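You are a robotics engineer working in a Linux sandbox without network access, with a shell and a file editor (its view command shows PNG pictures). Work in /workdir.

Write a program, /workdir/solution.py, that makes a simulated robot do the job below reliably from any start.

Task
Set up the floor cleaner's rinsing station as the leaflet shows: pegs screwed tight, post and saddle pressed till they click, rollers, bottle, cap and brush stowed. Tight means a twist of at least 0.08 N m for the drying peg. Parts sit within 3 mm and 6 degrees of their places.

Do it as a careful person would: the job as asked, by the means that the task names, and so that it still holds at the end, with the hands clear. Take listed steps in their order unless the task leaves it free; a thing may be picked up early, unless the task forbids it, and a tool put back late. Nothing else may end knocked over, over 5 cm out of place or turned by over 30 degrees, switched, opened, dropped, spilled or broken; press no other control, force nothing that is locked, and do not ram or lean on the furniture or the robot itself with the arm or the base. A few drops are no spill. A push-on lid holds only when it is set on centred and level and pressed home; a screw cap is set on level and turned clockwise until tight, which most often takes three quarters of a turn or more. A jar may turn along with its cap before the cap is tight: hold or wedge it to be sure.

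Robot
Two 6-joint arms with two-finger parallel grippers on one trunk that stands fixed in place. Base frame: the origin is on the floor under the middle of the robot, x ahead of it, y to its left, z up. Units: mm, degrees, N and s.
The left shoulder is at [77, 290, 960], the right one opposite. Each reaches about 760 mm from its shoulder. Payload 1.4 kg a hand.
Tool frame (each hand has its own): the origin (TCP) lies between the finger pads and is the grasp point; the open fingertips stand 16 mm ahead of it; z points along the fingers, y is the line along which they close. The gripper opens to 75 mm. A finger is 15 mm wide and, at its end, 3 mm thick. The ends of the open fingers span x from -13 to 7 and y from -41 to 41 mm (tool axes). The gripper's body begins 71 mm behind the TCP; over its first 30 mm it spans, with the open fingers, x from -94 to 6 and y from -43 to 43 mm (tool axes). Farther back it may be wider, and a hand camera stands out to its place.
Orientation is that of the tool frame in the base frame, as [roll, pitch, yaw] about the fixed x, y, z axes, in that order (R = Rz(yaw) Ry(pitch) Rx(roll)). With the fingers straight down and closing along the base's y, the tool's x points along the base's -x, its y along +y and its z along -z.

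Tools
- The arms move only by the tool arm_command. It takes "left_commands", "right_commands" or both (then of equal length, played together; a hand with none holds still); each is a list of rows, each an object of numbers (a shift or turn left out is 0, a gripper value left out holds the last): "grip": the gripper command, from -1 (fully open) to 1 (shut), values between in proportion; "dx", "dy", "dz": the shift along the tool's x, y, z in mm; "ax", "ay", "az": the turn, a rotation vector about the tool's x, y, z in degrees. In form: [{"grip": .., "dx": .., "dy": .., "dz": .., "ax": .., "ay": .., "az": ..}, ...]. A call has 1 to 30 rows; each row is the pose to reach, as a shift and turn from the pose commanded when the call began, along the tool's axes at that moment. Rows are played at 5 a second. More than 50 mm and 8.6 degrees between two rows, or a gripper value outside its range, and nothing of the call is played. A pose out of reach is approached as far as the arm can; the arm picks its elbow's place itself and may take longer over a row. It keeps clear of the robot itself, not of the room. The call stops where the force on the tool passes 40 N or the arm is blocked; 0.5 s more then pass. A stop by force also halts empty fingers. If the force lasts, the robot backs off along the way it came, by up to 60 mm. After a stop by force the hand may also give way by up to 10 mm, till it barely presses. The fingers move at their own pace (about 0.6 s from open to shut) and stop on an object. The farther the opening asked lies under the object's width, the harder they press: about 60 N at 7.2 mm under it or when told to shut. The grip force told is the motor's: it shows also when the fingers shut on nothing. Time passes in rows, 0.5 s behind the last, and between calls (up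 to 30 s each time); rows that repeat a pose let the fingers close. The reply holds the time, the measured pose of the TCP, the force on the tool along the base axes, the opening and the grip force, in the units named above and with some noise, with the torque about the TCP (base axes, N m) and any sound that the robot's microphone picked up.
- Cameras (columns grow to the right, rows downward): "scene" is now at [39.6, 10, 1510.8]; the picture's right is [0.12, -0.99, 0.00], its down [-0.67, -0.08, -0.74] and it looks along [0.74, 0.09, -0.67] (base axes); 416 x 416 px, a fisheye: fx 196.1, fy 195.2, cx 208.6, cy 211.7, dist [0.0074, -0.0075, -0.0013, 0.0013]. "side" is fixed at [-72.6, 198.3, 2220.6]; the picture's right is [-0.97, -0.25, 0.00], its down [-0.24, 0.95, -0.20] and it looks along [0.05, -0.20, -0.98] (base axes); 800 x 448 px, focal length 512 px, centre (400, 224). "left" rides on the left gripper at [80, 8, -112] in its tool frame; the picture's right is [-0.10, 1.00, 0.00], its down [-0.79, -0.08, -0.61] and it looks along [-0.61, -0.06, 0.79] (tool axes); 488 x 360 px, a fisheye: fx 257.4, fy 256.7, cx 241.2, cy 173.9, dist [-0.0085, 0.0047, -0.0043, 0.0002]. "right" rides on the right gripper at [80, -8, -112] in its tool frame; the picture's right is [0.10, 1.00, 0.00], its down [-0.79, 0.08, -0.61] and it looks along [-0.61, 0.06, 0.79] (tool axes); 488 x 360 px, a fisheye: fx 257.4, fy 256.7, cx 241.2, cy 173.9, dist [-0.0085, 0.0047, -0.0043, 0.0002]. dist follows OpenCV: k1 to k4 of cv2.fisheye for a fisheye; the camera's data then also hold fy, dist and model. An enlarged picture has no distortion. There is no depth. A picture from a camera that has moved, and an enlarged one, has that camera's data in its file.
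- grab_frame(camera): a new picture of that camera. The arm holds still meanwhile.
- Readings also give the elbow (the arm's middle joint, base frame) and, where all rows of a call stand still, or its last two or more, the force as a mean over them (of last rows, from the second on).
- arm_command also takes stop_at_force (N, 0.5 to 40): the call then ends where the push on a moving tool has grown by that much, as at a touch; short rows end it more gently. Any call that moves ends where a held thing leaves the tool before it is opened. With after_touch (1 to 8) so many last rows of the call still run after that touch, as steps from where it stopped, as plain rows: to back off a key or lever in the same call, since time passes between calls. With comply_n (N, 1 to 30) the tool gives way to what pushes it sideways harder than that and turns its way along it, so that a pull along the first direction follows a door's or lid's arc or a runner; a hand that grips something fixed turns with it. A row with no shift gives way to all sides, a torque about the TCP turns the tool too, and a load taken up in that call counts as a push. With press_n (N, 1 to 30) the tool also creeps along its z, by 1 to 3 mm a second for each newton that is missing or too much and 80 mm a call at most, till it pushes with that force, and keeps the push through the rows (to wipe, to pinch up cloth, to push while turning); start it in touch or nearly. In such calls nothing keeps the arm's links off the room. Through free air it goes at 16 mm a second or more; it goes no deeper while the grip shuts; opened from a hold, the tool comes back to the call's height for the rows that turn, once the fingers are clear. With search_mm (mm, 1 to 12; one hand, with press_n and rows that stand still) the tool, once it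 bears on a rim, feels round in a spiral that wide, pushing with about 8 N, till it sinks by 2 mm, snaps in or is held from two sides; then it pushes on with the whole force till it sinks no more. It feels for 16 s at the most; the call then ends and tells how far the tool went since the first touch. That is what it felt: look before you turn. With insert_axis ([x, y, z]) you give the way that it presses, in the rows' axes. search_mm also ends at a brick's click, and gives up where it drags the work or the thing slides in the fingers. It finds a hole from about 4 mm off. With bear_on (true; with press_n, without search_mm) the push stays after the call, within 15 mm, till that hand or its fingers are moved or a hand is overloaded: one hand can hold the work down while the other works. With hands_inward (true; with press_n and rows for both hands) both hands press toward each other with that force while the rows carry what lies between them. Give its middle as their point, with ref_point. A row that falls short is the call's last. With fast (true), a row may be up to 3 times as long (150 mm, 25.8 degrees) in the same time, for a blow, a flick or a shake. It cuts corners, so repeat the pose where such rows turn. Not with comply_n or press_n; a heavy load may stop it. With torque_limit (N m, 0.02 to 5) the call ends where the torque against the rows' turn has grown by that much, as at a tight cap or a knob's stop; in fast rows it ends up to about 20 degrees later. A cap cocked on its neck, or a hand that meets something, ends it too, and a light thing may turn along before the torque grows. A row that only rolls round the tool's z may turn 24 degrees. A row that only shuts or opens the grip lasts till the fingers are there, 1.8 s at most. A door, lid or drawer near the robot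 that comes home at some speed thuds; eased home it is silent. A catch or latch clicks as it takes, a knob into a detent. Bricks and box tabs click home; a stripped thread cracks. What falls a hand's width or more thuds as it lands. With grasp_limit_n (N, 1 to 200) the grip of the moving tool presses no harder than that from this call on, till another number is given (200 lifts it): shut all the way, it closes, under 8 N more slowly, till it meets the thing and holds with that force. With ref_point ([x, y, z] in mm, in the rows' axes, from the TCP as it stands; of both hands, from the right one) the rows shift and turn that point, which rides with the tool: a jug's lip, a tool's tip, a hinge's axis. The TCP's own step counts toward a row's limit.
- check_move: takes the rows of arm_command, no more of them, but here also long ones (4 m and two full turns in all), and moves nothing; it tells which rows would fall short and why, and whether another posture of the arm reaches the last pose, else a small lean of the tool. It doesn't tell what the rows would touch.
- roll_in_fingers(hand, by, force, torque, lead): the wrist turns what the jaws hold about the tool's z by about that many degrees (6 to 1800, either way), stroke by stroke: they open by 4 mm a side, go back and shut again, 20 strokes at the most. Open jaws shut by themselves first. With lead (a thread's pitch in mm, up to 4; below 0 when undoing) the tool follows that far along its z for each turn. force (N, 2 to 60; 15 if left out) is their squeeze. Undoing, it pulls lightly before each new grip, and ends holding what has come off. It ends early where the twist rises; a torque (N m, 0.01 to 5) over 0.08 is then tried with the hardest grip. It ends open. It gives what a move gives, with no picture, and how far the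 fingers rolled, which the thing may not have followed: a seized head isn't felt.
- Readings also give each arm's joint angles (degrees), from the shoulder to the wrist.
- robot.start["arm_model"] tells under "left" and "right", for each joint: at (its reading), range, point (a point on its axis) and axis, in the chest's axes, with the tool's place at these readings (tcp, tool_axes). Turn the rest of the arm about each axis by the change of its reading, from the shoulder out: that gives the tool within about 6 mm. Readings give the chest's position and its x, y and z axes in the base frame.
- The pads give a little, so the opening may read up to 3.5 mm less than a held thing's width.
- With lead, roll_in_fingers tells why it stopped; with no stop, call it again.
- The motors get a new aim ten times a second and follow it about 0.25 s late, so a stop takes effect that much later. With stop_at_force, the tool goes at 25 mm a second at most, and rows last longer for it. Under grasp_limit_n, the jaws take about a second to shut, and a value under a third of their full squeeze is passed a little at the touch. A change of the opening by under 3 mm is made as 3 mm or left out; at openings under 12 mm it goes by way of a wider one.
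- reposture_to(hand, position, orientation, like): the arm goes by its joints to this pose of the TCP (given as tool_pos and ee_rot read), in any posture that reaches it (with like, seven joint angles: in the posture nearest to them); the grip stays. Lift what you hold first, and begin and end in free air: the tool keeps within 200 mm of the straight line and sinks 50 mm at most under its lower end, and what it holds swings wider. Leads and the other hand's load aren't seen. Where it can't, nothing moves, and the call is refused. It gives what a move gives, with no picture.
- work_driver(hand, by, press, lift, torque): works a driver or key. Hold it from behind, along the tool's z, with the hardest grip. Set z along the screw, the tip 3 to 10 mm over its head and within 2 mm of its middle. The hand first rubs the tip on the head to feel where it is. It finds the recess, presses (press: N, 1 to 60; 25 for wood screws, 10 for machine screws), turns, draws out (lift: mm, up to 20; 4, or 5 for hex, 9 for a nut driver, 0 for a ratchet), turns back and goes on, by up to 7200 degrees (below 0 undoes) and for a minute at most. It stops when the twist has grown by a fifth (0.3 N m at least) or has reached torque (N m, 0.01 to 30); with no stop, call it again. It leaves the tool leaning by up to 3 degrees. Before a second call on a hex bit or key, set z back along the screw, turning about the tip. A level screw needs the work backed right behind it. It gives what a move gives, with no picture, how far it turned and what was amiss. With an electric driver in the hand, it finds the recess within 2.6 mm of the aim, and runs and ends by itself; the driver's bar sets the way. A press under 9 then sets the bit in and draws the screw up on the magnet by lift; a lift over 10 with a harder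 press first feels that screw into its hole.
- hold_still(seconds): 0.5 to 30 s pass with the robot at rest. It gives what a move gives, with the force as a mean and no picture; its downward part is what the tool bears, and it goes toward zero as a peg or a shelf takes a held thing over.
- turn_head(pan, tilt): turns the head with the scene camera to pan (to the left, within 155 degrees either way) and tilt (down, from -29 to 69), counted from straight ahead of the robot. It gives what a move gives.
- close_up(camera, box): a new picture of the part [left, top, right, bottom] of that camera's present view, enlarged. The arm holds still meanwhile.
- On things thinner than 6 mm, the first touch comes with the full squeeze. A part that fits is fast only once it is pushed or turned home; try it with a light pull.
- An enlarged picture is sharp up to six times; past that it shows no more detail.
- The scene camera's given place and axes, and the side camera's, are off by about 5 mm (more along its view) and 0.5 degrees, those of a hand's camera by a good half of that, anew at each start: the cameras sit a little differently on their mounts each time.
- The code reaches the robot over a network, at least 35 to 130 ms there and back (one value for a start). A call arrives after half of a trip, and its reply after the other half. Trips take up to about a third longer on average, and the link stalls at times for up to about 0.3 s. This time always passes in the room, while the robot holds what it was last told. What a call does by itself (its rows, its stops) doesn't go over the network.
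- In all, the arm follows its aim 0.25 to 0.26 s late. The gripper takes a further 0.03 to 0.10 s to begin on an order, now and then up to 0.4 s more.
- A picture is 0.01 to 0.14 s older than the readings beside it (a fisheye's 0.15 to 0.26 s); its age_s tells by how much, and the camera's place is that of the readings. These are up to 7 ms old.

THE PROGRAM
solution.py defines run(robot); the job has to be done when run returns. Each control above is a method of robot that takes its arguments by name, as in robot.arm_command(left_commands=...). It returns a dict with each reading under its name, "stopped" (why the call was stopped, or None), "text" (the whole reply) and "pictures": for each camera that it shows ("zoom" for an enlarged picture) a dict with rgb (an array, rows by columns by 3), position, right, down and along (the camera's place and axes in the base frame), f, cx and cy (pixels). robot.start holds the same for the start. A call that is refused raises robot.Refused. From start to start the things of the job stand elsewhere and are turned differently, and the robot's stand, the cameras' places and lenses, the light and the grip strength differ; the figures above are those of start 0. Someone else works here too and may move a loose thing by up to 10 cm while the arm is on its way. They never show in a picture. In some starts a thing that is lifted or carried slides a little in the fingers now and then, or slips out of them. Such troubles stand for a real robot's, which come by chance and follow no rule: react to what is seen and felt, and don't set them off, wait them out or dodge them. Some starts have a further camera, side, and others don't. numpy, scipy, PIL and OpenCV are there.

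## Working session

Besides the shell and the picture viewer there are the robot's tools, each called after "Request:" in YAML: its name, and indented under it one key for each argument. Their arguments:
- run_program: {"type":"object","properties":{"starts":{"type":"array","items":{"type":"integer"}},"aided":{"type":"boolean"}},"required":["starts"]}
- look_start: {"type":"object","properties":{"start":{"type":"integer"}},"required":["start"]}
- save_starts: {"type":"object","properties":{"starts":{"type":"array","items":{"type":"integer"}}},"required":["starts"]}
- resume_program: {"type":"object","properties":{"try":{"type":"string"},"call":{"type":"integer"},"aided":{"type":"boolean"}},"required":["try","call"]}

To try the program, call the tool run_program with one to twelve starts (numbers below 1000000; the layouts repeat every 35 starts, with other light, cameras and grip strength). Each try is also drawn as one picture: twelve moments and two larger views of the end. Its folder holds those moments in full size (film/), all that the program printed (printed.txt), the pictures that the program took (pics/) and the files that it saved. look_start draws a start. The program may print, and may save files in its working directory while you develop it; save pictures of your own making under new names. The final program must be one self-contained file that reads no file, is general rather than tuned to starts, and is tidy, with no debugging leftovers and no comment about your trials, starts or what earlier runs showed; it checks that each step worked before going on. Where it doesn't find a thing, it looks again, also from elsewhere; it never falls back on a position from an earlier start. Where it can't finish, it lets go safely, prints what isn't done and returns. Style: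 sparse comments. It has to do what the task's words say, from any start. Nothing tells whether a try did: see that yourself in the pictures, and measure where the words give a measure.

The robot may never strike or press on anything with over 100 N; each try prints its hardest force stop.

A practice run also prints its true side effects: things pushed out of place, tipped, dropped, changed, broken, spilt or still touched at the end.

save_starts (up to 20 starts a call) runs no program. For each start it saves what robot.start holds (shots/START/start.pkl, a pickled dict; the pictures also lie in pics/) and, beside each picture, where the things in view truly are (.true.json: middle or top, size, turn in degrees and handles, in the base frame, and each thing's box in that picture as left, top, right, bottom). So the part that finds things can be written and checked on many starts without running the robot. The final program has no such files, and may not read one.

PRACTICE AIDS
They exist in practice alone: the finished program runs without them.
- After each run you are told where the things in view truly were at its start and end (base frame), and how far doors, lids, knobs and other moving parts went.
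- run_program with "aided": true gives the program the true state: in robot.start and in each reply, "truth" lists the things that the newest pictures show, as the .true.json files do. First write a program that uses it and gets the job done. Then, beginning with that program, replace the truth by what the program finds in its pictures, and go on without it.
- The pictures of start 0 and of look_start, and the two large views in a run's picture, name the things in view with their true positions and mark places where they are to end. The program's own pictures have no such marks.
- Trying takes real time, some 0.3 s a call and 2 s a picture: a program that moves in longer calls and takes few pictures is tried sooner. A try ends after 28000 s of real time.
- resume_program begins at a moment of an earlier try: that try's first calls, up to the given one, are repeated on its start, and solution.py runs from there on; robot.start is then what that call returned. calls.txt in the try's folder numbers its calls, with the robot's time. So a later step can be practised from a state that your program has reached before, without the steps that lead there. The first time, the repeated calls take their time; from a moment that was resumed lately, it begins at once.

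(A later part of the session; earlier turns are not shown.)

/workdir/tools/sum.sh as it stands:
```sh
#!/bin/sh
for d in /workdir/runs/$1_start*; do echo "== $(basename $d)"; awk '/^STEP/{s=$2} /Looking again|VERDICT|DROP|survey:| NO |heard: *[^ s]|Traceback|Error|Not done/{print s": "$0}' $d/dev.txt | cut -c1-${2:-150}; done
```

Request:
run_program:
  starts: [105,106,107,108,109,110,111,112,113,114,115,116]
  aided: true

```text
start 105: the program ran to its end; ended at 1448 s after 879 calls; force stops 0; side effects: none; picture: runs/021_start105/film.png
truly, at the start (base frame, mm): station foot middle [422.0, 8.0, 765.0], turned -92.0 degrees; rinsing trough middle [326.0, 301.0, 765.0], turned -87.0 degrees; scrubbing plate middle [418.0, 306.0, 770.0], turned -87.0 degrees; long roller middle [608.0, -124.0, 809.0], turned 88.0 degrees; long roller middle [555.0, -392.0, 813.0], turned -5.0 degrees; small floor wash bottle middle [448.0, -286.0, 803.0], turned -128.0 degrees; measuring cap middle [356.0, -356.0, 755.0], turned 143.0 degrees; cleaning brush middle [468.0, -365.0, 811.0], turned -90.0 degrees; parking post middle [555.0, 241.0, 759.0], turned -9.0 degrees; parking saddle middle [530.0, 374.0, 760.0], turned 40.0 degrees; drying peg middle [362.0, -224.0, 790.0], turned -90.0 degrees; drying peg middle [362.0, -290.0, 790.0], turned -90.0 degrees; parts tray middle [444.0, 308.0, 746.0], turned -87.0 degrees; parts tray middle [467.0, -315.0, 752.0], turned -90.0 degrees
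truly, at the end (base frame, mm): station foot middle [422.0, 7.0, 765.0], turned -92.0 degrees; rinsing trough middle [354.0, 11.0, 779.0], turned -92.0 degrees; scrubbing plate middle [353.0, 10.0, 788.0], turned -92.0 degrees; long roller middle [484.0, -87.0, 842.0], turned 109.0 degrees; long roller middle [490.0, 98.0, 842.0], turned 73.0 degrees; small floor wash bottle middle [425.0, 53.0, 817.0], turned -130.0 degrees; measuring cap middle [425.0, 52.0, 870.0], turned -140.0 degrees; cleaning brush middle [423.0, -38.0, 825.0], turned -56.0 degrees; parking post middle [490.0, 5.0, 821.0], turned 88.0 degrees; parking saddle middle [490.0, 5.0, 893.0], turned 87.0 degrees; drying peg middle [483.0, -87.0, 806.0], turned -73.0 degrees; drying peg middle [489.0, 97.0, 806.0], turned -98.0 degrees; parts tray middle [444.0, 308.0, 746.0], turned -87.0 degrees

start 106: the program ran to its end; ended at 1313 s after 758 calls; force stops 0; side effects: none; picture: runs/021_start106/film.png
truly, at the start (base frame, mm): station foot middle [371.0, 40.0, 765.0], turned 162.0 degrees; rinsing trough middle [298.0, 436.0, 765.0], turned 86.0 degrees; scrubbing plate middle [371.0, 412.0, 770.0], turned -97.0 degrees; long roller middle [626.0, -228.0, 809.0], turned -79.0 degrees; long roller middle [490.0, -333.0, 813.0], turned -88.0 degrees; small floor wash bottle middle [404.0, -203.0, 803.0], turned -90.0 degrees; measuring cap middle [364.0, -269.0, 755.0], turned -169.0 degrees; cleaning brush middle [404.0, -315.0, 811.0], turned -90.0 degrees; parking post middle [502.0, 347.0, 759.0], turned -166.0 degrees; parking saddle middle [533.0, 418.0, 760.0], turned -86.0 degrees; drying peg middle [297.0, -175.0, 790.0], turned -90.0 degrees; drying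 peg middle [297.0, -241.0, 790.0], turned -90.0 degrees; parts tray middle [402.0, -265.0, 752.0], turned -90.0 degrees; parts tray middle [397.0, 409.0, 746.0], turned -97.0 degrees; leaflet middle [739.0, 80.0, 873.0], turned -104.0 degrees
truly, at the end (base frame, mm): station foot middle [371.0, 40.0, 765.0], turned 162.0 degrees; rinsing trough middle [392.0, 104.0, 779.0], turned -18.0 degrees; scrubbing plate middle [391.0, 105.0, 788.0], turned 162.0 degrees; long roller middle [265.0, 7.0, 842.0], turned -34.0 degrees; long roller middle [440.0, -49.0, 842.0], turned -68.0 degrees; small floor wash bottle middle [416.0, 24.0, 817.0], turned -40.0 degrees; measuring cap middle [415.0, 23.0, 870.0], turned -104.0 degrees; cleaning brush middle [327.0, 53.0, 825.0], turned -35.0 degrees; parking post middle [351.0, -25.0, 821.0], turned -18.0 degrees; parking saddle middle [351.0, -25.0, 893.0], turned -18.0 degrees; drying peg middle [439.0, -49.0, 806.0], turned -95.0 degrees; drying peg middle [264.0, 7.0, 806.0], turned -37.0 degrees; parts tray middle [397.0, 409.0, 746.0], turned -97.0 degrees

start 107: the program ran to its end; ended at 1396 s after 882 calls; force stops 0; side effects: none; picture: runs/021_start107/film.png
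truly, at the start (base frame, mm): station foot middle [466.0, -12.0, 765.0], turned -98.0 degrees; rinsing trough middle [333.0, 310.0, 765.0], turned -94.0 degrees; scrubbing plate middle [407.0, 310.0, 770.0], turned -90.0 degrees; long roller middle [586.0, -265.0, 813.0], turned -12.0 degrees; long roller middle [558.0, -379.0, 813.0], turned -92.0 degrees; small floor wash bottle middle [440.0, -309.0, 803.0], turned 80.0 degrees; measuring cap middle [352.0, -345.0, 755.0], turned 82.0 degrees; cleaning brush middle [453.0, -371.0, 811.0], turned -92.0 degrees; parking post middle [639.0, 264.0, 755.0], turned -4.0 degrees; parking saddle middle [540.0, 369.0, 760.0], turned -176.0 degrees; drying peg middle [350.0, -228.0, 790.0], turned -92.0 degrees; drying peg middle [348.0, -294.0, 790.0], turned -92.0 degrees; parts tray middle [452.0, -321.0, 752.0], turned -92.0 degrees; parts tray middle [433.0, 310.0, 746.0], turned -90.0 degrees
truly, at the end (base frame, mm): station foot middle [463.0, -12.0, 765.0], turned -98.0 degrees; rinsing trough middle [396.0, -2.0, 779.0], turned 82.0 degrees; scrubbing plate middle [397.0, -2.0, 788.0], turned -98.0 degrees; long roller middle [514.0, -112.0, 842.0], turned 4.0 degrees; long roller middle [540.0, 71.0, 842.0], turned -44.0 degrees; small floor wash bottle middle [471.0, 33.0, 817.0], turned 123.0 degrees; measuring cap middle [473.0, 33.0, 870.0], turned 169.0 degrees; cleaning brush middle [459.0, -58.0, 825.0], turned -61.0 degrees; parking post middle [530.0, -21.0, 821.0], turned 81.0 degrees; parking saddle middle [530.0, -21.0, 893.0], turned 81.0 degrees; drying peg middle [513.0, -112.0, 806.0], turned -79.0 degrees; drying peg middle [540.0, 70.0, 806.0], turned -86.0 degrees; parts tray middle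 [433.0, 310.0, 746.0], turned -90.0 degrees; parts tray middle [452.0, -321.0, 752.0], turned -92.0 degrees

start 108: the program ran to its end; ended at 561 s after 270 calls; force stops 0; side effects: none; picture: runs/021_start108/film.png
truly, at the start (base frame, mm): station foot middle [429.0, 46.0, 765.0], turned 18.0 degrees; rinsing trough middle [336.0, 365.0, 765.0], turned -89.0 degrees; scrubbing plate middle [458.0, 379.0, 770.0], turned -77.0 degrees; long roller middle [571.0, -173.0, 813.0], turned 24.0 degrees; long roller middle [603.0, -344.0, 813.0], turned 174.0 degrees; small floor wash bottle middle [461.0, -263.0, 803.0], turned 165.0 degrees; measuring cap middle [382.0, -318.0, 755.0], turned -114.0 degrees; cleaning brush middle [470.0, -317.0, 811.0], turned -87.0 degrees; parking post middle [541.0, 314.0, 807.0], turned -89.0 degrees; parking saddle middle [588.0, 417.0, 760.0], turned 94.0 degrees; drying peg middle [357.0, -182.0, 790.0], turned -87.0 degrees; drying peg middle [360.0, -248.0, 790.0], turned -87.0 degrees; parts tray middle [466.0, -267.0, 752.0], turned -87.0 degrees; parts tray middle [454.0, 367.0, 746.0], turned -89.0 degrees
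truly, at the end (base frame, mm): station foot middle [429.0, 46.0, 765.0], turned 18.0 degrees; rinsing trough middle [450.0, -18.0, 779.0], turned -162.0 degrees; scrubbing plate middle [449.0, -18.0, 788.0], turned -162.0 degrees; long roller middle [571.0, -173.0, 813.0], turned 24.0 degrees; long roller middle [603.0, -344.0, 813.0], turned 174.0 degrees; small floor wash bottle middle [461.0, -263.0, 803.0], turned 165.0 degrees; measuring cap middle [382.0, -318.0, 755.0], turned -114.0 degrees; cleaning brush middle [470.0, -317.0, 811.0], turned -87.0 degrees; parking post middle [541.0, 314.0, 807.0], turned -89.0 degrees; parking saddle middle [588.0, 417.0, 760.0], turned 94.0 degrees; drying peg middle [357.0, -182.0, 790.0], turned -87.0 degrees; drying peg middle [360.0, -248.0, 790.0], turned -87.0 degrees; parts tray middle [454.0, 367.0, 746.0], turned -89.0 degrees

start 109: the program ran to its end; ended at 1355 s after 856 calls; force stops 0; side effects: none; picture: runs/021_start109/film.png
truly, at the start (base frame, mm): station foot middle [350.0, -10.0, 765.0], turned 11.0 degrees; rinsing trough middle [279.0, 295.0, 765.0], turned -86.0 degrees; scrubbing plate middle [371.0, 302.0, 770.0], turned -86.0 degrees; long roller middle [544.0, -264.0, 813.0], turned 114.0 degrees; long roller middle [534.0, -355.0, 813.0], turned 32.0 degrees; small floor wash bottle middle [386.0, -289.0, 803.0], turned 56.0 degrees; measuring cap middle [341.0, -381.0, 755.0], turned 150.0 degrees; cleaning brush middle [411.0, -358.0, 811.0], turned -91.0 degrees; parking post middle [521.0, 348.0, 759.0], turned 178.0 degrees; parking saddle middle [471.0, 272.0, 760.0], turned -28.0 degrees; drying peg middle [307.0, -215.0, 790.0], turned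 -91.0 degrees; drying peg middle [305.0, -281.0, 790.0], turned -91.0 degrees; parts tray middle [410.0, -308.0, 752.0], turned -91.0 degrees; parts tray middle [397.0, 304.0, 746.0], turned -86.0 degrees
truly, at the end (base frame, mm): station foot middle [348.0, -8.0, 765.0], turned 12.0 degrees; rinsing trough middle [363.0, -74.0, 779.0], turned 13.0 degrees; scrubbing plate middle [363.0, -75.0, 788.0], turned -167.0 degrees; long roller middle [424.0, 74.0, 842.0], turned 128.0 degrees; long roller middle [245.0, 36.0, 842.0], turned 43.0 degrees; small floor wash bottle middle [303.0, -16.0, 817.0], turned -39.0 degrees; measuring cap middle [303.0, -16.0, 870.0], turned -106.0 degrees; cleaning brush middle [393.0, 4.0, 825.0], turned -29.0 degrees; parking post middle [333.0, 59.0, 821.0], turned 13.0 degrees; parking saddle middle [333.0, 59.0, 893.0], turned 13.0 degrees; drying peg middle [424.0, 74.0, 806.0], turned -95.0 degrees; drying peg middle [244.0, 35.0, 806.0], turned -119.0 degrees; parts tray middle [410.0, -308.0, 752.0], turned -91.0 degrees; parts tray middle [397.0, 304.0, 746.0], turned -86.0 degrees

start 110: the program ran to its end; ended at 1317 s after 836 calls; force stops 0; side effects: none; picture: runs/021_start110/film.png
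truly, at the start (base frame, mm): station foot middle [413.0, 119.0, 765.0], turned -88.0 degrees; rinsing trough middle [334.0, 415.0, 765.0], turned -90.0 degrees; scrubbing plate middle [426.0, 415.0, 770.0], turned -90.0 degrees; long roller middle [615.0, -34.0, 809.0], turned -142.0 degrees; long roller middle [539.0, -299.0, 813.0], turned 87.0 degrees; small floor wash bottle middle [407.0, -196.0, 803.0], turned -126.0 degrees; measuring cap middle [498.0, -200.0, 755.0], turned 104.0 degrees; cleaning brush middle [454.0, -265.0, 811.0], turned -90.0 degrees; parking post middle [514.0, 358.0, 759.0], turned 153.0 degrees; parking saddle middle [522.0, 470.0, 767.0], turned -90.0 degrees; drying peg middle [347.0, -125.0, 790.0], turned -90.0 degrees; drying peg middle [347.0, -191.0, 790.0], turned -90.0 degrees; parts tray middle [452.0, 415.0, 746.0], turned -90.0 degrees; parts tray middle [452.0, -215.0, 752.0], turned -90.0 degrees
truly, at the end (base frame, mm): station foot middle [412.0, 119.0, 765.0], turned -88.0 degrees; rinsing trough middle [343.0, 117.0, 779.0], turned 92.0 degrees; scrubbing plate middle [343.0, 118.0, 788.0], turned 92.0 degrees; long roller middle [480.0, 29.0, 842.0], turned -136.0 degrees; long roller middle [474.0, 212.0, 842.0], turned 70.0 degrees; small floor wash bottle middle [412.0, 165.0, 817.0], turned -68.0 degrees; measuring cap middle [412.0, 165.0, 870.0], turned -167.0 degrees; cleaning brush middle [416.0, 73.0, 825.0], turned -65.0 degrees; parking post middle [480.0, 121.0, 821.0], turned 91.0 degrees; parking saddle middle [480.0, 121.0, 893.0], turned -89.0 degrees; drying peg middle [473.0, 213.0, 806.0], turned -53.0 degrees; drying peg middle [479.0, 29.0, 806.0], turned -63.0 degrees; parts tray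 middle [452.0, 415.0, 746.0], turned -90.0 degrees

start 111: the program ran to its end; ended at 1463 s after 906 calls; force stops 0; side effects: none; picture: runs/021_start111/film.png
truly, at the start (base frame, mm): station foot middle [489.0, 102.0, 765.0], turned -101.0 degrees; rinsing trough middle [375.0, 439.0, 765.0], turned -95.0 degrees; scrubbing plate middle [500.0, 448.0, 770.0], turned -97.0 degrees; long roller middle [607.0, -118.0, 813.0], turned -27.0 degrees; long roller middle [563.0, -257.0, 813.0], turned -173.0 degrees; small floor wash bottle middle [508.0, -168.0, 803.0], turned 11.0 degrees; measuring cap middle [390.0, -299.0, 755.0], turned -2.0 degrees; cleaning brush middle [504.0, -265.0, 811.0], turned -90.0 degrees; parking post middle [609.0, 348.0, 759.0], turned -18.0 degrees; parking saddle middle [594.0, 447.0, 760.0], turned 84.0 degrees; drying peg middle [397.0, -125.0, 790.0], turned -90.0 degrees; drying peg middle [397.0, -191.0, 790.0], turned -90.0 degrees; parts tray middle [492.0, 429.0, 746.0], turned -95.0 degrees; parts tray middle [502.0, -215.0, 752.0], turned -90.0 degrees
truly, at the end (base frame, mm): station foot middle [489.0, 102.0, 765.0], turned -101.0 degrees; rinsing trough middle [422.0, 114.0, 779.0], turned 79.0 degrees; scrubbing plate middle [421.0, 114.0, 788.0], turned -101.0 degrees; long roller middle [534.0, 0.0, 842.0], turned 1.0 degrees; long roller middle [570.0, 181.0, 842.0], turned -153.0 degrees; small floor wash bottle middle [500.0, 147.0, 817.0], turned 26.0 degrees; measuring cap middle [500.0, 147.0, 870.0], turned 93.0 degrees; cleaning brush middle [483.0, 57.0, 825.0], turned -70.0 degrees; parking post middle [556.0, 90.0, 821.0], turned 78.0 degrees; parking saddle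 middle [556.0, 90.0, 893.0], turned 78.0 degrees; drying peg middle [569.0, 181.0, 806.0], turned -41.0 degrees; drying peg middle [535.0, 0.0, 806.0], turned -87.0 degrees; parts tray middle [494.0, 429.0, 746.0], turned -95.0 degrees

start 112: the program ran to its end; ended at 1380 s after 883 calls; force stops 0; side effects: none; picture: runs/021_start112/film.png
truly, at the start (base frame, mm): station foot middle [441.0, -13.0, 765.0], turned -3.0 degrees; rinsing trough middle [334.0, 291.0, 765.0], turned -91.0 degrees; scrubbing plate middle [426.0, 289.0, 770.0], turned -91.0 degrees; long roller middle [653.0, -260.0, 809.0], turned 137.0 degrees; long roller middle [502.0, -363.0, 813.0], turned 17.0 degrees; small floor wash bottle middle [448.0, -279.0, 803.0], turned -108.0 degrees; measuring cap middle [324.0, -364.0, 755.0], turned 154.0 degrees; cleaning brush middle [435.0, -341.0, 811.0], turned -90.0 degrees; parking post middle [555.0, 276.0, 759.0], turned 168.0 degrees; parking saddle middle [523.0, 342.0, 767.0], turned -91.0 degrees; drying peg middle [328.0, -202.0, 790.0], turned -90.0 degrees; drying peg middle [328.0, -268.0, 790.0], turned -90.0 degrees; parts tray middle [433.0, -291.0, 752.0], turned -90.0 degrees; parts tray middle [452.0, 289.0, 746.0], turned -91.0 degrees
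truly, at the end (base frame, mm): station foot middle [441.0, -12.0, 765.0], turned -3.0 degrees; rinsing trough middle [436.0, -80.0, 779.0], turned -3.0 degrees; scrubbing plate middle [436.0, -79.0, 788.0], turned 177.0 degrees; long roller middle [537.0, 47.0, 842.0], turned 151.0 degrees; long roller middle [354.0, 58.0, 842.0], turned 76.0 degrees; small floor wash bottle middle [394.0, -8.0, 817.0], turned 174.0 degrees; measuring cap middle [393.0, -8.0, 870.0], turned -135.0 degrees; cleaning brush middle [486.0, -13.0, 825.0], turned -56.0 degrees; parking post middle [445.0, 56.0, 821.0], turned -3.0 degrees; parking saddle middle [445.0, 56.0, 893.0], turned 177.0 degrees; drying peg middle [353.0, 57.0, 806.0], turned -62.0 degrees; drying peg middle [536.0, 46.0, 806.0], turned -102.0 degrees; parts tray middle [433.0, -291.0, 752.0], turned -90.0 degrees

start 113: the program ran to its end; ended at 1606 s after 903 calls; force stops 0; side effects: none; picture: runs/021_start113/film.png
truly, at the start (base frame, mm): station foot middle [516.0, 49.0, 765.0], turned -89.0 degrees; rinsing trough middle [387.0, 371.0, 765.0], turned -94.0 degrees; scrubbing plate middle [479.0, 364.0, 770.0], turned -94.0 degrees; long roller middle [613.0, -169.0, 813.0], turned 93.0 degrees; long roller middle [575.0, -287.0, 813.0], turned 140.0 degrees; small floor wash bottle middle [367.0, -300.0, 803.0], turned 115.0 degrees; measuring cap middle [433.0, -339.0, 755.0], turned -173.0 degrees; cleaning brush middle [499.0, -308.0, 811.0], turned -86.0 degrees; parking post middle [589.0, 329.0, 759.0], turned -98.0 degrees; parking saddle middle [629.0, 417.0, 760.0], turned -180.0 degrees; drying peg middle [382.0, -176.0, 790.0], turned -86.0 degrees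; drying peg middle [387.0, -242.0, 790.0], turned -86.0 degrees; parts tray middle [493.0, -258.0, 752.0], turned -86.0 degrees; parts tray middle [505.0, 362.0, 746.0], turned -94.0 degrees
truly, at the end (base frame, mm): station foot middle [514.0, 50.0, 765.0], turned -89.0 degrees; rinsing trough middle [446.0, 48.0, 779.0], turned 91.0 degrees; scrubbing plate middle [445.0, 48.0, 788.0], turned -89.0 degrees; long roller middle [702.0, -59.0, 767.0], turned 176.0 degrees; long roller middle [577.0, 143.0, 842.0], turned -162.0 degrees; small floor wash bottle middle [367.0, -299.0, 803.0], turned 115.0 degrees; measuring cap middle [433.0, -338.0, 755.0], turned -173.0 degrees; cleaning brush middle [499.0, -307.0, 811.0], turned -86.0 degrees; parking post middle [582.0, 51.0, 821.0], turned 91.0 degrees; parking saddle middle [582.0, 51.0, 893.0], turned 90.0 degrees; drying peg middle [577.0, 143.0, 806.0], turned -45.0 degrees; drying peg middle [579.0, -41.0, 806.0], turned -47.0 degrees; parts tray middle [505.0, 362.0, 746.0], turned -94.0 degrees

start 114: the program ran to its end; ended at 1359 s after 837 calls; force stops 0; side effects: none; picture: runs/021_start114/film.png
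truly, at the start (base frame, mm): station foot middle [379.0, -56.0, 765.0], turned -88.0 degrees; rinsing trough middle [328.0, 325.0, 765.0], turned -96.0 degrees; scrubbing plate middle [463.0, 305.0, 770.0], turned 78.0 degrees; long roller middle [620.0, -189.0, 809.0], turned -12.0 degrees; long roller middle [581.0, -434.0, 813.0], turned -101.0 degrees; small floor wash bottle middle [483.0, -329.0, 803.0], turned -113.0 degrees; measuring cap middle [353.0, -450.0, 755.0], turned 151.0 degrees; cleaning brush middle [454.0, -415.0, 811.0], turned -90.0 degrees; parking post middle [570.0, 231.0, 759.0], turned 170.0 degrees; parking saddle middle [578.0, 323.0, 760.0], turned -16.0 degrees; drying peg middle [347.0, -275.0, 790.0], turned -90.0 degrees; drying peg middle [347.0, -341.0, 790.0], turned -90.0 degrees; parts tray middle [452.0, -365.0, 752.0], turned -90.0 degrees; parts tray middle [446.0, 314.0, 746.0], turned -96.0 degrees
truly, at the end (base frame, mm): station foot middle [379.0, -56.0, 765.0], turned -89.0 degrees; rinsing trough middle [311.0, -58.0, 779.0], turned 91.0 degrees; scrubbing plate middle [312.0, -58.0, 788.0], turned -89.0 degrees; long roller middle [446.0, -147.0, 842.0], turned 20.0 degrees; long roller middle [442.0, 37.0, 842.0], turned -33.0 degrees; small floor wash bottle middle [379.0, -10.0, 817.0], turned -81.0 degrees; measuring cap middle [379.0, -9.0, 870.0], turned -112.0 degrees; cleaning brush middle [382.0, -102.0, 825.0], turned -36.0 degrees; parking post middle [447.0, -55.0, 821.0], turned 92.0 degrees; parking saddle middle [447.0, -55.0, 893.0], turned 92.0 degrees; drying peg middle [441.0, 37.0, 806.0], turned -48.0 degrees; drying peg middle [445.0, -147.0, 806.0], turned -62.0 degrees; parts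 tray middle [452.0, -365.0, 752.0], turned -90.0 degrees; parts tray middle [446.0, 314.0, 746.0], turned -96.0 degrees

start 115: the program ran to its end; ended at 1305 s after 811 calls; force stops 0; side effects: none; picture: runs/021_start115/film.png
truly, at the start (base frame, mm): station foot middle [408.0, -88.0, 765.0], turned 4.0 degrees; rinsing trough middle [308.0, 268.0, 765.0], turned -87.0 degrees; scrubbing plate middle [400.0, 273.0, 770.0], turned -87.0 degrees; long roller middle [653.0, -336.0, 809.0], turned -24.0 degrees; long roller middle [467.0, -402.0, 813.0], turned 6.0 degrees; small floor wash bottle middle [470.0, -297.0, 803.0], turned -34.0 degrees; measuring cap middle [397.0, -330.0, 755.0], turned 179.0 degrees; cleaning brush middle [404.0, -415.0, 811.0], turned -90.0 degrees; parking post middle [513.0, 254.0, 759.0], turned -173.0 degrees; parking saddle middle [559.0, 326.0, 760.0], turned 97.0 degrees; drying peg middle [297.0, -275.0, 790.0], turned -90.0 degrees; drying peg middle [297.0, -341.0, 790.0], turned -90.0 degrees; parts tray middle [402.0, -365.0, 752.0], turned -90.0 degrees; parts tray middle [426.0, 275.0, 746.0], turned -87.0 degrees
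truly, at the end (base frame, mm): station foot middle [407.0, -88.0, 765.0], turned 5.0 degrees; rinsing trough middle [412.0, -156.0, 779.0], turned -175.0 degrees; scrubbing plate middle [412.0, -156.0, 788.0], turned -176.0 degrees; long roller middle [493.0, -17.0, 842.0], turned -2.0 degrees; long roller middle [310.0, -30.0, 842.0], turned 63.0 degrees; small floor wash bottle middle [362.0, -89.0, 817.0], turned -142.0 degrees; measuring cap middle [363.0, -89.0, 870.0], turned -144.0 degrees; cleaning brush middle [452.0, -82.0, 825.0], turned -34.0 degrees; parking post middle [402.0, -20.0, 821.0], turned 5.0 degrees; parking saddle middle [402.0, -20.0, 893.0], turned 5.0 degrees; drying peg middle [310.0, -31.0, 806.0], turned -37.0 degrees; drying peg middle [494.0, -16.0, 806.0], turned -28.0 degrees; parts tray middle [402.0, -365.0, 752.0], turned -90.0 degrees

start 116: the program ran to its end; ended at 1437 s after 867 calls; force stops 0; side effects: none; picture: runs/021_start116/film.png
truly, at the start (base frame, mm): station foot middle [449.0, 54.0, 765.0], turned -84.0 degrees; rinsing trough middle [344.0, 393.0, 765.0], turned -93.0 degrees; scrubbing plate middle [435.0, 387.0, 770.0], turned -93.0 degrees; long roller middle [547.0, -208.0, 813.0], turned -22.0 degrees; long roller middle [509.0, -307.0, 813.0], turned 152.0 degrees; small floor wash bottle middle [454.0, -209.0, 803.0], turned -95.0 degrees; measuring cap middle [385.0, -281.0, 755.0], turned 164.0 degrees; cleaning brush middle [444.0, -321.0, 811.0], turned -95.0 degrees; parking post middle [571.0, 311.0, 759.0], turned -163.0 degrees; parking saddle middle [581.0, 405.0, 760.0], turned 56.0 degrees; drying peg middle [349.0, -172.0, 790.0], turned -95.0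 degrees; drying peg middle [344.0, -238.0, 790.0], turned -95.0 degrees; parts tray middle [446.0, -271.0, 752.0], turned -95.0 degrees; parts tray middle [461.0, 385.0, 746.0], turned -93.0 degrees
truly, at the end (base frame, mm): station foot middle [448.0, 55.0, 765.0], turned -84.0 degrees; rinsing trough middle [381.0, 47.0, 779.0], turned 95.0 degrees; scrubbing plate middle [381.0, 47.0, 788.0], turned -84.0 degrees; long roller middle [522.0, -31.0, 842.0], turned -1.0 degrees; long roller middle [502.0, 153.0, 842.0], turned 167.0 degrees; small floor wash bottle middle [446.0, 100.0, 817.0], turned -81.0 degrees; measuring cap middle [446.0, 99.0, 870.0], turned -129.0 degrees; cleaning brush middle [456.0, 9.0, 825.0], turned -66.0 degrees; parking post middle [516.0, 61.0, 821.0], turned 95.0 degrees; parking saddle middle [516.0, 61.0, 893.0], turned 96.0 degrees; drying peg middle [521.0, -31.0, 806.0], turned -119.0 degrees; drying peg middle [503.0, 152.0, 806.0], turned -47.0 degrees; parts tray middle [461.0, 385.0, 746.0], turned -93.0 degrees
```

```bash
cd /workdir && tools/sum.sh 021; tail -40 runs/021_start108/dev.txt | cut -c1-250
```

```text
== 021_start105
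11: VERDICT 1.6/0 1.2/0 0.3/0 0.3/0 0.4/0 0.6/0 1.6/0 1.4/0 0.8/0 1.5/0 1.2/0 t1446 cpu144
== 021_start106
11: VERDICT 0.7/0 1.1/0 0.4/0 0.6/0 1.1/0 1.2/0 1.4/0 1.5/0 1.9/0 1.6/0 0.8/0 t1312 cpu134
== 021_start107
11: VERDICT 0.6/0 1.4/0 0.8/0 0.6/0 0.6/0 0.8/0 1.3/0 0.7/0 0.7/0 1.9/0 0.5/0 t1394 cpu136
== 021_start108
3: Looking again: no way to take the drying peg to its place
3:  look22 [218] t382 r peg NO peH13 peS47 d [0.0, 0.0, 0.0, 0.0, 0.0, 0.0] arm [2.0, 0.3, -1.0] 0.3 host [] cpu0.1
3: Looking again: the drying peg is not where it was
3: Looking again: no way to take the drying peg to its place
3: Looking again: no way to take the drying peg to its place
3: Looking again: no way to take the drying peg to its place
3: Looking again: no way to take the drying peg to its place
3: Not done: drying peg, drying peg, parking post, parking saddle, roller, roller, bottle, measuring cap, brush
3: VERDICT 0.7/0 1.2/0 263.3/0 347.1/0 243.4/0 379.2/90 355.2/0 318.4/0 306.7/0 369.7/0 379.4/0 t561 cpu244
== 021_start109
7: Looking again: the right arm was stopped: stopped in row 6 (right hand): the held thing left the tool; the commanded pose is now the measured one
10: Looking again: the measuring cap slid in the fingers
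10: Looking again: the right arm was stopped: stopped in row 1 (right hand): the held thing left the tool; the commanded pose is now the measured one
11: VERDICT 1.0/0 1.0/0 0.8/0 0.7/0 1.0/0 1.1/0 0.8/0 0.9/0 0.8/0 1.2/0 0.6/0 t1354 cpu144
== 021_start110
7:  look45 [611] t1025 r roller NO roH73 d [0.0, 0.0, 0.0, 0.0, 0.0, 0.0] arm [0.0, 0.0, 0.0] 0.0 host [0.0, 0.0] cpu0.1
7: Looking again: the roller is not home yet
11: VERDICT 1.1/0 1.7/0 0.3/0 0.3/0 0.4/0 0.6/0 1.8/0 1.0/0 0.6/0 1.1/0 0.4/0 t1316 cpu139
== 021_start111
11: VERDICT 1.0/0 1.6/0 1.0/0 0.9/0 1.0/0 1.1/0 1.2/0 0.8/0 0.6/0 1.1/0 1.0/0 t1462 cpu142
== 021_start112
11: VERDICT 1.4/0 1.7/0 0.6/0 1.1/0 0.5/0 0.7/0 2.0/0 0.9/0 1.3/0 2.4/0 1.2/0 t1379 cpu133
== 021_start113
1: Looking again: no way to take the rinsing trough to its place
6:  look38 [604] t1058 l saddle NO saH8 saS2 d [0.0, 0.0, 0.0, 0.0, 0.0, 0.0] arm [-0.3, -0.7, -0.2] 0.2 host [] cpu0.2
6: Looking again: the parking saddle is not where it was
7: Looking again: the right arm does not reach far enough
7: Looking again: the right arm does not reach far enough
7: Looking again: the roller is not home yet
7:   survey: GONE rol -104/-76/10/100 [ 610. -163.  812.] err 146
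8: Looking again: no way to take the roller to its place
8: Looking again: no way to take the roller to its place
8: Looking again: no way to take the roller to its place
8: Looking again: no way to take the roller to its place
8: Looking again: no way to take the roller to its place
8: Looking again: no way to take the roller to its place
8: Not done: roller, bottle, measuring cap, brush
8: VERDICT 0.8/0 1.3/0 0.6/0 0.6/0 0.2/0 0.5/0 0.8/0 144.4/90 422.2/0 456.2/0 311.9/0 t1606 cpu259
== 021_start114
11: VERDICT 0.8/0 1.3/0 0.4/0 0.4/0 0.2/0 0.5/0 0.8/0 1.5/0 1.3/0 1.8/0 0.2/0 t1358 cpu140
== 021_start115
11: VERDICT 1.0/0 1.0/0 1.3/0 1.0/0 1.0/0 1.1/0 2.3/0 0.9/0 1.5/0 2.5/0 0.7/0 t1304 cpu134
== 021_start116
11: VERDICT 1.1/0 1.1/0 1.5/0 1.2/0 1.2/0 1.3/0 0.5/0 1.5/0 1.4/0 2.3/0 1.3/0 t1436 cpu144
 look20 [177] t299 l plate* ok foH64 foS51 foW62 trH64 trS47 trW79 plH59 plS66 plW68 d [0.1, -0.2, -0.7, 0.1, -0.9, 0.0] arm [0.9, 0.6, 0.4] 0.3 host [0.8, 0.3] cpu1.4
   level 28 height 28.3 [-1.25  0.45] [ 0.3 -0.5  0.8]
   level -3 height 1.2 [-1.31  0.38] [0.6 0.5 1.5]
 look21 [189] t311 l plate ok foH65 foS50 foW62 trH63 trS63 trW72 plH68 plS63 plW70 d [0.8, 0.0, -0.5, 0.6, 0.3, 0.0] arm [-0.6, -1.4, -1.4] 0.2 host [0.0, 0.5] cpu0.6
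   SEATED scrubbing plate False [-0.27  0.42  0.75] [-0.04 -0.1 ]
 confirm tra 154/97/62/79 tra 174/92/67/93 foo 149/46/54/100 lea 136/91/76/85 pla 92/50/63/84 tro 61/24/52/46 rol 133/52/70/100 rol 114/37/67/100 bot 105/34/67/100 pos 109/36/65/100 sad 105/46/48/100 cap 130/53/65/100 bru 86/40/64/93 peg 101/65/49/10
STEP 3 drying peg 199
Looking again: no way to take the drying peg to its place
 find50 [207] 1 drying peg 116/77/50/100 [ 231. -117.  749.] [-0.01  1.    0.  ] err 148 cpu1
 find51 [209] 2 drying peg 86/69/37/100 [230. -40. 749.] [ 0.01 -1.   -0.  ] err 195 cpu2
 find52 [211] 2 drying peg 111/72/52/99 [ 225. -197.  771.] [ 0.03 -1.   -0.03] err 134 cpu2
 confirm tra 154/97/62/79 tra 173/92/66/93 foo 148/45/54/100 lea 136/91/76/85 pla 94/51/64/84 tro 60/22/51/46 rol 133/51/70/100 rol 115/36/67/100 bot 105/35/66/100 pos 112/36/66/100 sad 105/47/48/100 cap 131/53/66/100 bru 85/40/63/93 peg 113/77/49/10
STEP 3 drying peg 211
 look22 [218] t382 r peg NO peH13 peS47 d [0.0, 0.0, 0.0, 0.0, 0.0, 0.0] arm [2.0, 0.3, -1.0] 0.3 host [] cpu0.1
Looking again: the drying peg is not where it was
 find53 [228] 1 drying peg 117/77/51/100 [ 231. -115.  749.] [-0.01  1.    0.  ] err 149 cpu1
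 find54 [230] 2 drying peg 52/33/43/84 [ 232. -196.  749.] [-0.01  1.    0.  ] err 133 cpu2
 confirm tra 154/97/62/79 tra 173/92/67/93 foo 150/46/54/100 lea 136/91/76/85 pla 92/50/63/84 tro 62/24/52/46 rol 134/51/70/100 rol 113/37/66/100 bot 105/34/67/100 pos 110/36/65/100 sad 106/46/48/100 cap 131/53/66/100 bru 85/41/63/93 peg 113/77/49/10
STEP 3 drying peg 230
Looking again: no way to take the drying peg to its place
 find55 [239] 1 drying peg 116/77/50/100 [ 231. -113.  749.] [-0.01  1.    0.  ] err 150 cpu1
 find56 [241] 2 drying peg 50/48/41/62 [ 230. -241.  756.] [-0.01  1.    0.  ] err 135 cpu2
 find57 [243] 2 drying peg 50/36/40/81 [ 232. -206.  749.] [-0.02  1.    0.  ] err 134 cpu2
 find58 [245] 2 drying peg 98/43/66/100 [ 362. -181.  790.] [0. 0. 1.] err 5 cpu2
 confirm tra 154/97/62/79 tra 174/92/67/93 foo 149/45/54/100 lea 136/91/76/85 pla 94/50/64/84 tro 63/24/52/46 rol 133/51/70/100 rol 114/36/67/100 bot 105/34/67/100 pos 111/36/65/100 sad 107/47/49/100 cap 130/53/66/100 bru 84/41/62/93 peg 114/77/49/10
STEP 3 drying peg 245
Looking again: no way to take the drying peg to its place
 find59 [254] 1 drying peg 114/70/54/100 [229.  39. 749.] [ 0.01 -1.    0.  ] err 259 cpu1
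 find60 [256] 2 drying peg 38/27/41/67 [228. 177. 749.] [ 0.01 -1.    0.  ] err 384 cpu2
 find61 [258] 2 drying peg 74/54/46/84 [228. 131. 749.] [ 0. -1.  0.] err 341 cpu2
 confirm tra 154/100/62/77 tra 173/92/66/93 foo 149/46/54/100 lea 137/91/77/85 pla 94/50/65/84 tro 62/25/52/46 rol 134/51/71/100 rol 114/36/67/100 bot 104/34/66/100 pos 113/36/66/100 sad 105/46/48/100 cap 131/53/66/100 bru 85/41/63/93 peg 92/44/68/94
STEP 3 drying peg 258
Looking again: no way to take the drying peg to its place
 find62 [267] 1 drying peg 114/76/49/100 [ 233. -324.  749.] [-0.01  1.    0.  ] err 154 cpu1
 find63 [269] 2 drying peg 90/57/46/100 [ 233. -324.  749.] [-0.01  1.    0.  ] err 154 cpu2
 confirm tra 154/100/62/77 tra 174/92/67/93 foo 149/45/54/100 lea 136/91/76/85 pla 93/51/64/84 tro 62/24/52/46 rol 133/51/70/100 rol 115/36/67/100 bot 104/34/66/100 pos 112/36/66/100 sad 105/47/48/100 cap 130/54/65/100 bru 84/41/62/93 peg 92/44/68/94
STEP 3 drying peg 269
Looking again: no way to take the drying peg to its place
Not done: drying peg, drying peg, parking post, parking saddle, roller, roller, bottle, measuring cap, brush
VERDICT 0.7/0 1.2/0 263.3/0 347.1/0 243.4/0 379.2/90 355.2/0 318.4/0 306.7/0 369.7/0 379.4/0 t561 cpu244
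```

```bash
cd /workdir && sed -n 140,215p src/e_detect.py; grep find runs/021_start108/dev.txt | head -52 | cut -c1-150; cat tools/refind.py
```

```text
    def clearance(self, shape, poses):
        points = apply(poses, shape.outposts)
        return (points[..., 2] - self.heights[self.cells(points)]).min(-1)


def guesses(kind, sights, things, askew):
    """Poses that fit the pictures roughly and differ from each other, best first."""
    random, shape, first = np.random.default_rng(0), kind.shape, sights[0]
    relief = Relief([thing for thing in things if thing.kind not in (SOCKET, LEAFLET) and kind.grips], 1 if askew else 5)

    def landed(middles, R):
        poses = pose(middles - R @ shape.middle, R)
        rays = middles - first.eye
        poses[:, :3, 3] -= rays * (relief.clearance(shape, poses) / np.minimum(rays[:, 2], -1))[:, None]
        return poses

    def merit(poses, blur):
        scores = [sight.score(shape, poses, blur) for sight in sights]
        total = sum(gain + 2 * edges for _, gain, edges in scores) / len(sights)
        return total - 0.01 * np.abs(relief.clearance(shape, poses)) - ~within(first.tabletop, apply(poses, shape.middle))

    chains = []
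    for rest in kind.rests:
        count = 1200 if kind.round and abs(rest[2, 2]) > 0.5 and not askew else 4000
        yaws = random.uniform(0, 360, (count, 1)) * (count > 1200)
        R = rot(random.normal(size=(count, 3)) * (22, 22, 0) * askew) @ rot(yaws * Z) @ rest[:3, :3]
        poses = landed(first.view.spot(first.likely_pixels(shape, count, random), TABLE + 30), R)
        poses = landed(apply(poses, shape.middle), R)
        chains.append(poses[np.argsort(-merit(poses, 0))[:count // 40]])
    poses = np.vstack(chains)
    for stride, keep in ((10, 1), (7, 1), (5, 0.7), (4, 0.7), (3, 0.7), (2, 1), (1.5, 1), (1, 1)):
        steps = random.normal(size=(16, len(poses), 6)) * stride * max(0.6, shape.size / 250)
        steps[0] = 0
        steps = steps.reshape(-1, 6) * np.r_[1, 1, 0, np.array([askew, askew, 1]) * 150 / shape.size]
        tries = np.tile(poses, (16, 1, 1))
        tries = landed(apply(tries, shape.middle) + steps[:, :3], rot(steps[:, 3:]) @ tries[:, :3, :3])
        merits = merit(tries, 8 if stride > 5 else 4 if stride > 2 else 2).reshape(16, -1)
        order = np.argsort(-merits.max(0))[:int(keep * len(poses))]
        poses = tries.reshape(16, -1, 4, 4)[merits.argmax(0)[order], order]
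    chosen = []
    for T in poses:
        if all(kind.difference(T, other) > 4 + shape.size / 40 for other in chosen):
            chosen.append(T)
    return chosen[:8]


Match = collections.namedtuple('Match', 'merit seen colour support pose')


def appraise(kind, T, sights, spread):
    """Fits a thing to the pictures, of which the last is the head's. Its merit is how much of them it explains."""
    thing, shape = Thing(kind, T), kind.shape
    hands = [sight.view.frame.loosen(HANDHELD) for sight in sights[:-1]]
    fit = Fit([thing.frame.loosen(spread, shape.middle)] + hands)
    support = fit.add(thing, [(sight.view, sight.bodies) for sight in sights], roam=bool(hands))
    seen, gain = np.mean([sight.score(shape, thing.pose[None], 0)[:2] for sight in sights], axis=(0, 2))
    length = sum(trace.length for trace in fit.traces) / len(sights) / (3 * shape.size + 4 * math.sqrt(shape.bulk))
    for frame in hands:
        frame.local = frame.prior
    return Match(gain + 2 * (support - 0.25) * math.sqrt(length), seen, gain / max(seen, 0.2), support, thing.pose)


def find(kind, sights, things, hints=()):
    """The best match for a thing of this kind in what the known things leave unexplained."""
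    sights = [sight.given(things) for sight in sights]
    matches = [appraise(kind, T, sights, STANDING) for T in [*guesses(kind, sights, things, False), *hints]]
    best = max(matches, key=lambda match: match.merit)
    if kind.grips and (len(sights) > 1 or best.support < 0.48):
        matches = [appraise(kind, T, sights, LEANING) for T in [*guesses(kind, sights, things, True), best.pose]]
        best = max([best] + [match for match in matches if match.merit > best.merit + 0.1], key=lambda match: match.merit)
    return best
 find0 [14] 1 tray 126/69/51/100 [ 457. -254.  746.] [-0.   -0.01  1.  ] err 621 cpu1
 find1 [14] 1 tray 111/31/61/100 [440. 369. 746.] [0.01 0.   1.  ] err 14 cpu0
 find2 [14] 1 station 186/91/52/100 [416.  52. 765.] [-0. -0.  1.] err 14 cpu1
 find3 [14] 1 leaflet 127/101/62/84 [758. 158. 873.] [ 0.46 -0.09  0.88] err -1 cpu0
 find4 [14] 1 scrubbing plate 162/72/73/100 [445. 382. 770.] [-0.  0.  1.] err 13 cpu1
 find5 [14] 1 rinsing trough 118/64/48/100 [324. 369. 766.] [ 0.01 -0.    1.  ] err 13 cpu1
 find6 [14] 1 roller 114/44/63/100 [ 590. -330.  813.] [ 0.01 -0.    1.  ] err 19 cpu1
 find7 [14] 1 roller 100/34/61/100 [ 556. -161.  815.] [0.01 0.   1.  ] err 19 cpu1
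 find8 [14] 1 bottle 100/33/65/100 [ 451. -252.  804.] [0. 0. 1.] err 15 cpu1
 find9 [14] 1 parking post 105/37/61/100 [527. 318. 806.] [-0. -0.  1.] err 15 cpu2
 find10 [14] 1 parking saddle 98/45/46/100 [574. 421. 758.] [ 1.    0.06 -0.  ] err 15 cpu4
 find11 [14] 1 measuring cap 130/53/65/100 [ 374. -307.  754.] [-0. -0.  1.] err 13 cpu1
 find12 [14] 1 brush 77/35/57/100 [ 461. -304.  810.] [0. 0. 1.] err 16 cpu1
 find13 [14] 1 drying peg 102/45/67/100 [ 348. -173.  790.] [0. 0. 1.] err 12 cpu1
 find14 [14] 1 drying peg 97/42/66/100 [ 352. -239.  790.] [0. 0. 1.] err 12 cpu1
 find15 [14] 1 tray 149/83/61/88 [ 470. -262.  746.] [0.   0.01 1.  ] err 629 cpu0
 find16 [14] 1 tray 111/55/62/68 [454. 364. 746.] [-0.01  0.    1.  ] err 3 cpu0
 find17 [14] 1 leaflet 136/91/76/85 [778. 153. 873.] [ 0.47 -0.09  0.88] err -1 cpu0
 find18 [14] 1 parking post 107/33/65/100 [540. 315. 808.] [-0.01  0.    1.  ] err 1 cpu1
 find19 [14] 1 parking saddle 100/44/47/100 [587. 417. 761.] [ 1.    0.07 -0.  ] err 1 cpu3
 find20 [14] 1 measuring cap 131/53/66/100 [ 389. -316.  756.] [-0. -0.  1.] err 7 cpu1
 find21 [14] 1 brush 74/33/57/100 [ 476. -314.  811.] [-0.  0.  1.] err 7 cpu1
 find22 [14] 1 drying peg 117/75/53/100 [229.  15. 749.] [ 0.01 -1.    0.  ] err 238 cpu1
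 find23 [14] 1 drying peg 115/77/50/100 [ 233. -324.  749.] [-0.01  1.   -0.  ] err 154 cpu1
 find24 [71] 1 scrubbing plate 165/73/74/100 [458. 378. 770.] [-0.01  0.01  1.  ] err 1 cpu1
 find25 [71] 1 rinsing trough 124/64/51/100 [337. 364. 764.] [ 0.   -0.01  1.  ] err 1 cpu1
 find26 [71] 1 roller 130/47/70/100 [ 610. -341.  813.] [ 0.01 -0.    1.  ] err 8 cpu1
 find27 [71] 1 roller 115/37/67/100 [ 576. -169.  813.] [0.01 0.   1.  ] err 6 cpu1
 find28 [71] 1 bottle 107/35/68/100 [ 467. -260.  804.] [0. 0. 1.] err 6 cpu1
 find29 [71] 1 parking post 112/33/68/100 [540. 315. 807.] [-0.01  0.    1.  ] err 1 cpu1
 find30 [71] 1 parking saddle 104/46/48/100 [587. 417. 761.] [ 1.    0.08 -0.  ] err 1 cpu1
 find31 [71] 1 measuring cap 136/55/68/100 [ 389. -316.  756.] [ 0. -0.  1.] err 7 cpu1
 find32 [71] 1 brush 76/36/55/100 [ 476. -314.  811.] [-0.  0.  1.] err 7 cpu1
 find33 [71] 1 drying peg 117/75/53/100 [229.  17. 749.] [ 0.01 -1.    0.  ] err 240 cpu1
 find34 [71] 1 drying peg 114/77/50/100 [ 233. -323.  749.] [-0.01  1.   -0.  ] err 154 cpu1
 find35 [73] 2 roller 140/52/74/100 [ 610. -341.  814.] [0. 0. 1.] err 8 cpu4
 find36 [75] 2 drying peg 44/23/39/99 [ 232. -248.  749.] [-0.01  1.    0.  ] err 134 cpu3
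 find37 [77] 2 drying peg 102/70/45/100 [ 233. -323.  749.] [-0.01  1.   -0.  ] err 154 cpu3
 find38 [79] 2 measuring cap 142/54/71/100 [ 389. -316.  756.] [-0.  0.  1.] err 7 cpu3
 find39 [81] 2 brush 78/36/56/100 [ 477. -314.  811.] [-0.01  0.01  1.  ] err 7 cpu3
 find40 [83] 2 bottle 118/44/69/100 [ 467. -261.  804.] [-0.    0.01  1.  ] err 6 cpu3
 find41 [85] 2 roller 118/35/70/100 [ 576. -170.  813.] [0.01 0.01 1.  ] err 6 cpu2
 find42 [87] 2 drying peg 71/59/40/86 [228. 154. 749.] [ 0.01 -1.   -0.  ] err 363 cpu2
 find43 [89] 2 drying peg 62/63/41/67 [228. 169. 749.] [ 0.01 -1.   -0.  ] err 376 cpu2
 find44 [91] 2 drying peg 78/56/40/100 [228. 199. 749.] [ 0.01 -1.   -0.  ] err 404 cpu2
 find45 [93] 2 drying peg 59/50/49/65 [227. 305. 749.] [ 0.01 -1.   -0.  ] err 506 cpu2
 find46 [95] 2 parking post 110/30/70/100 [540. 315. 807.] [-0.01  0.    1.  ] err 1 cpu4
 find47 [99] 2 scrubbing plate 158/66/74/100 [458. 378. 770.] [-0.01  0.01  1.  ] err 1 cpu2
 find48 [101] 2 rinsing trough 113/44/55/100 [337. 365. 764.] [ 0.01 -0.    1.  ] err 1 cpu3
 find49 [103] 2 parking saddle 119/44/55/100 [587. 417. 760.] [ 1.    0.08 -0.  ] err 1 cpu4
 find50 [207] 1 drying peg 116/77/50/100 [ 231. -117.  749.] [-0.01  1.    0.  ] err 148 cpu1
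 find51 [209] 2 drying peg 86/69/37/100 [230. -40. 749.] [ 0.01 -1.   -0.  ] err 195 cpu2
from replay import *
BY['leaflet']=LEAFLET
def finds(run):return pickle.load(open(f'/workdir/runs/{run}/finds.pkl','rb'))
def limb(sec,T):
    for s in [HAND,*LINKS.values()]:
        if np.array_equal(s.solids[0].sections,sec):return Body(s,Frame(T))
    return Body(finger_shape(2*sec[0,2]),Frame(T))
def setup(F):
    sights=[Evidence(View(pic(s),Frame(c)),F['top'],[limb(*l) for l in s['limbs']]) for s,c in zip(F['sights'],F['cams'])]
    return BY.get(F['kind'],FOOT),sights,[Thing(BY[n],T) for n,T in F['things']],F['hints']
def fmt(m):return '/'.join('%.0f'%(100*x) for x in (m.merit,m.colour,m.support,m.seen))
def crops(kind,sights,T,size=380):
    out=[];t=Thing(kind,T)
    for s in sights:
        v=s.view;uv=v.project(apply(T,kind.shape.outposts));c=(uv.min(0)+uv.max(0))/2;k=size/(np.ptp(uv,axis=0).max()*1.8)
        M=np.array([[k,0,size/2-k*c[0]],[0,k,size/2-k*c[1]]]);im=cv2.warpAffine((255*(v.rgb[...,::-1]/255.)**.7).astype('u1'),M,(size,size),flags=cv2.INTER_CUBIC)
        for u in Trace(v,t,s.bodies).pixels()*k+M[:,2]:cv2.circle(im,tuple(int(x) for x in u*16),12,(0,0,255),-1,cv2.LINE_AA,4)
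        out.append(im)
    return out
if __name__=='__main__':
    FF=finds(sys.argv[1]);ims=[];_a=appraise
    def appraise(kind,T,sights,spread):
        m=_a(kind,T,sights,spread)
        if os.environ.get('V'):print('   ',apply(T,kind.shape.middle).round(),'->',apply(m.pose,kind.shape.middle).round(),m.pose[:3,2],fmt(m))
        return m
    import core;core.appraise=appraise
    for k in map(int,sys.argv[2:]):
        kind,sights,things,hints=setup(FF[k]);m=find(kind,sights,things,hints)
        print(k,kind.name,fmt(m),apply(m.pose,kind.shape.middle).round(),m.pose[:3,2],[(t['centre'],t['tilt']) for t in FF[k]['truth'] if KINDS.get(t['name'].split()[-1]) is kind]);ims+=crops(kind,sights,m.pose)
    mont(ims,'/workdir/v/a.png',min(4,len(ims)))
```

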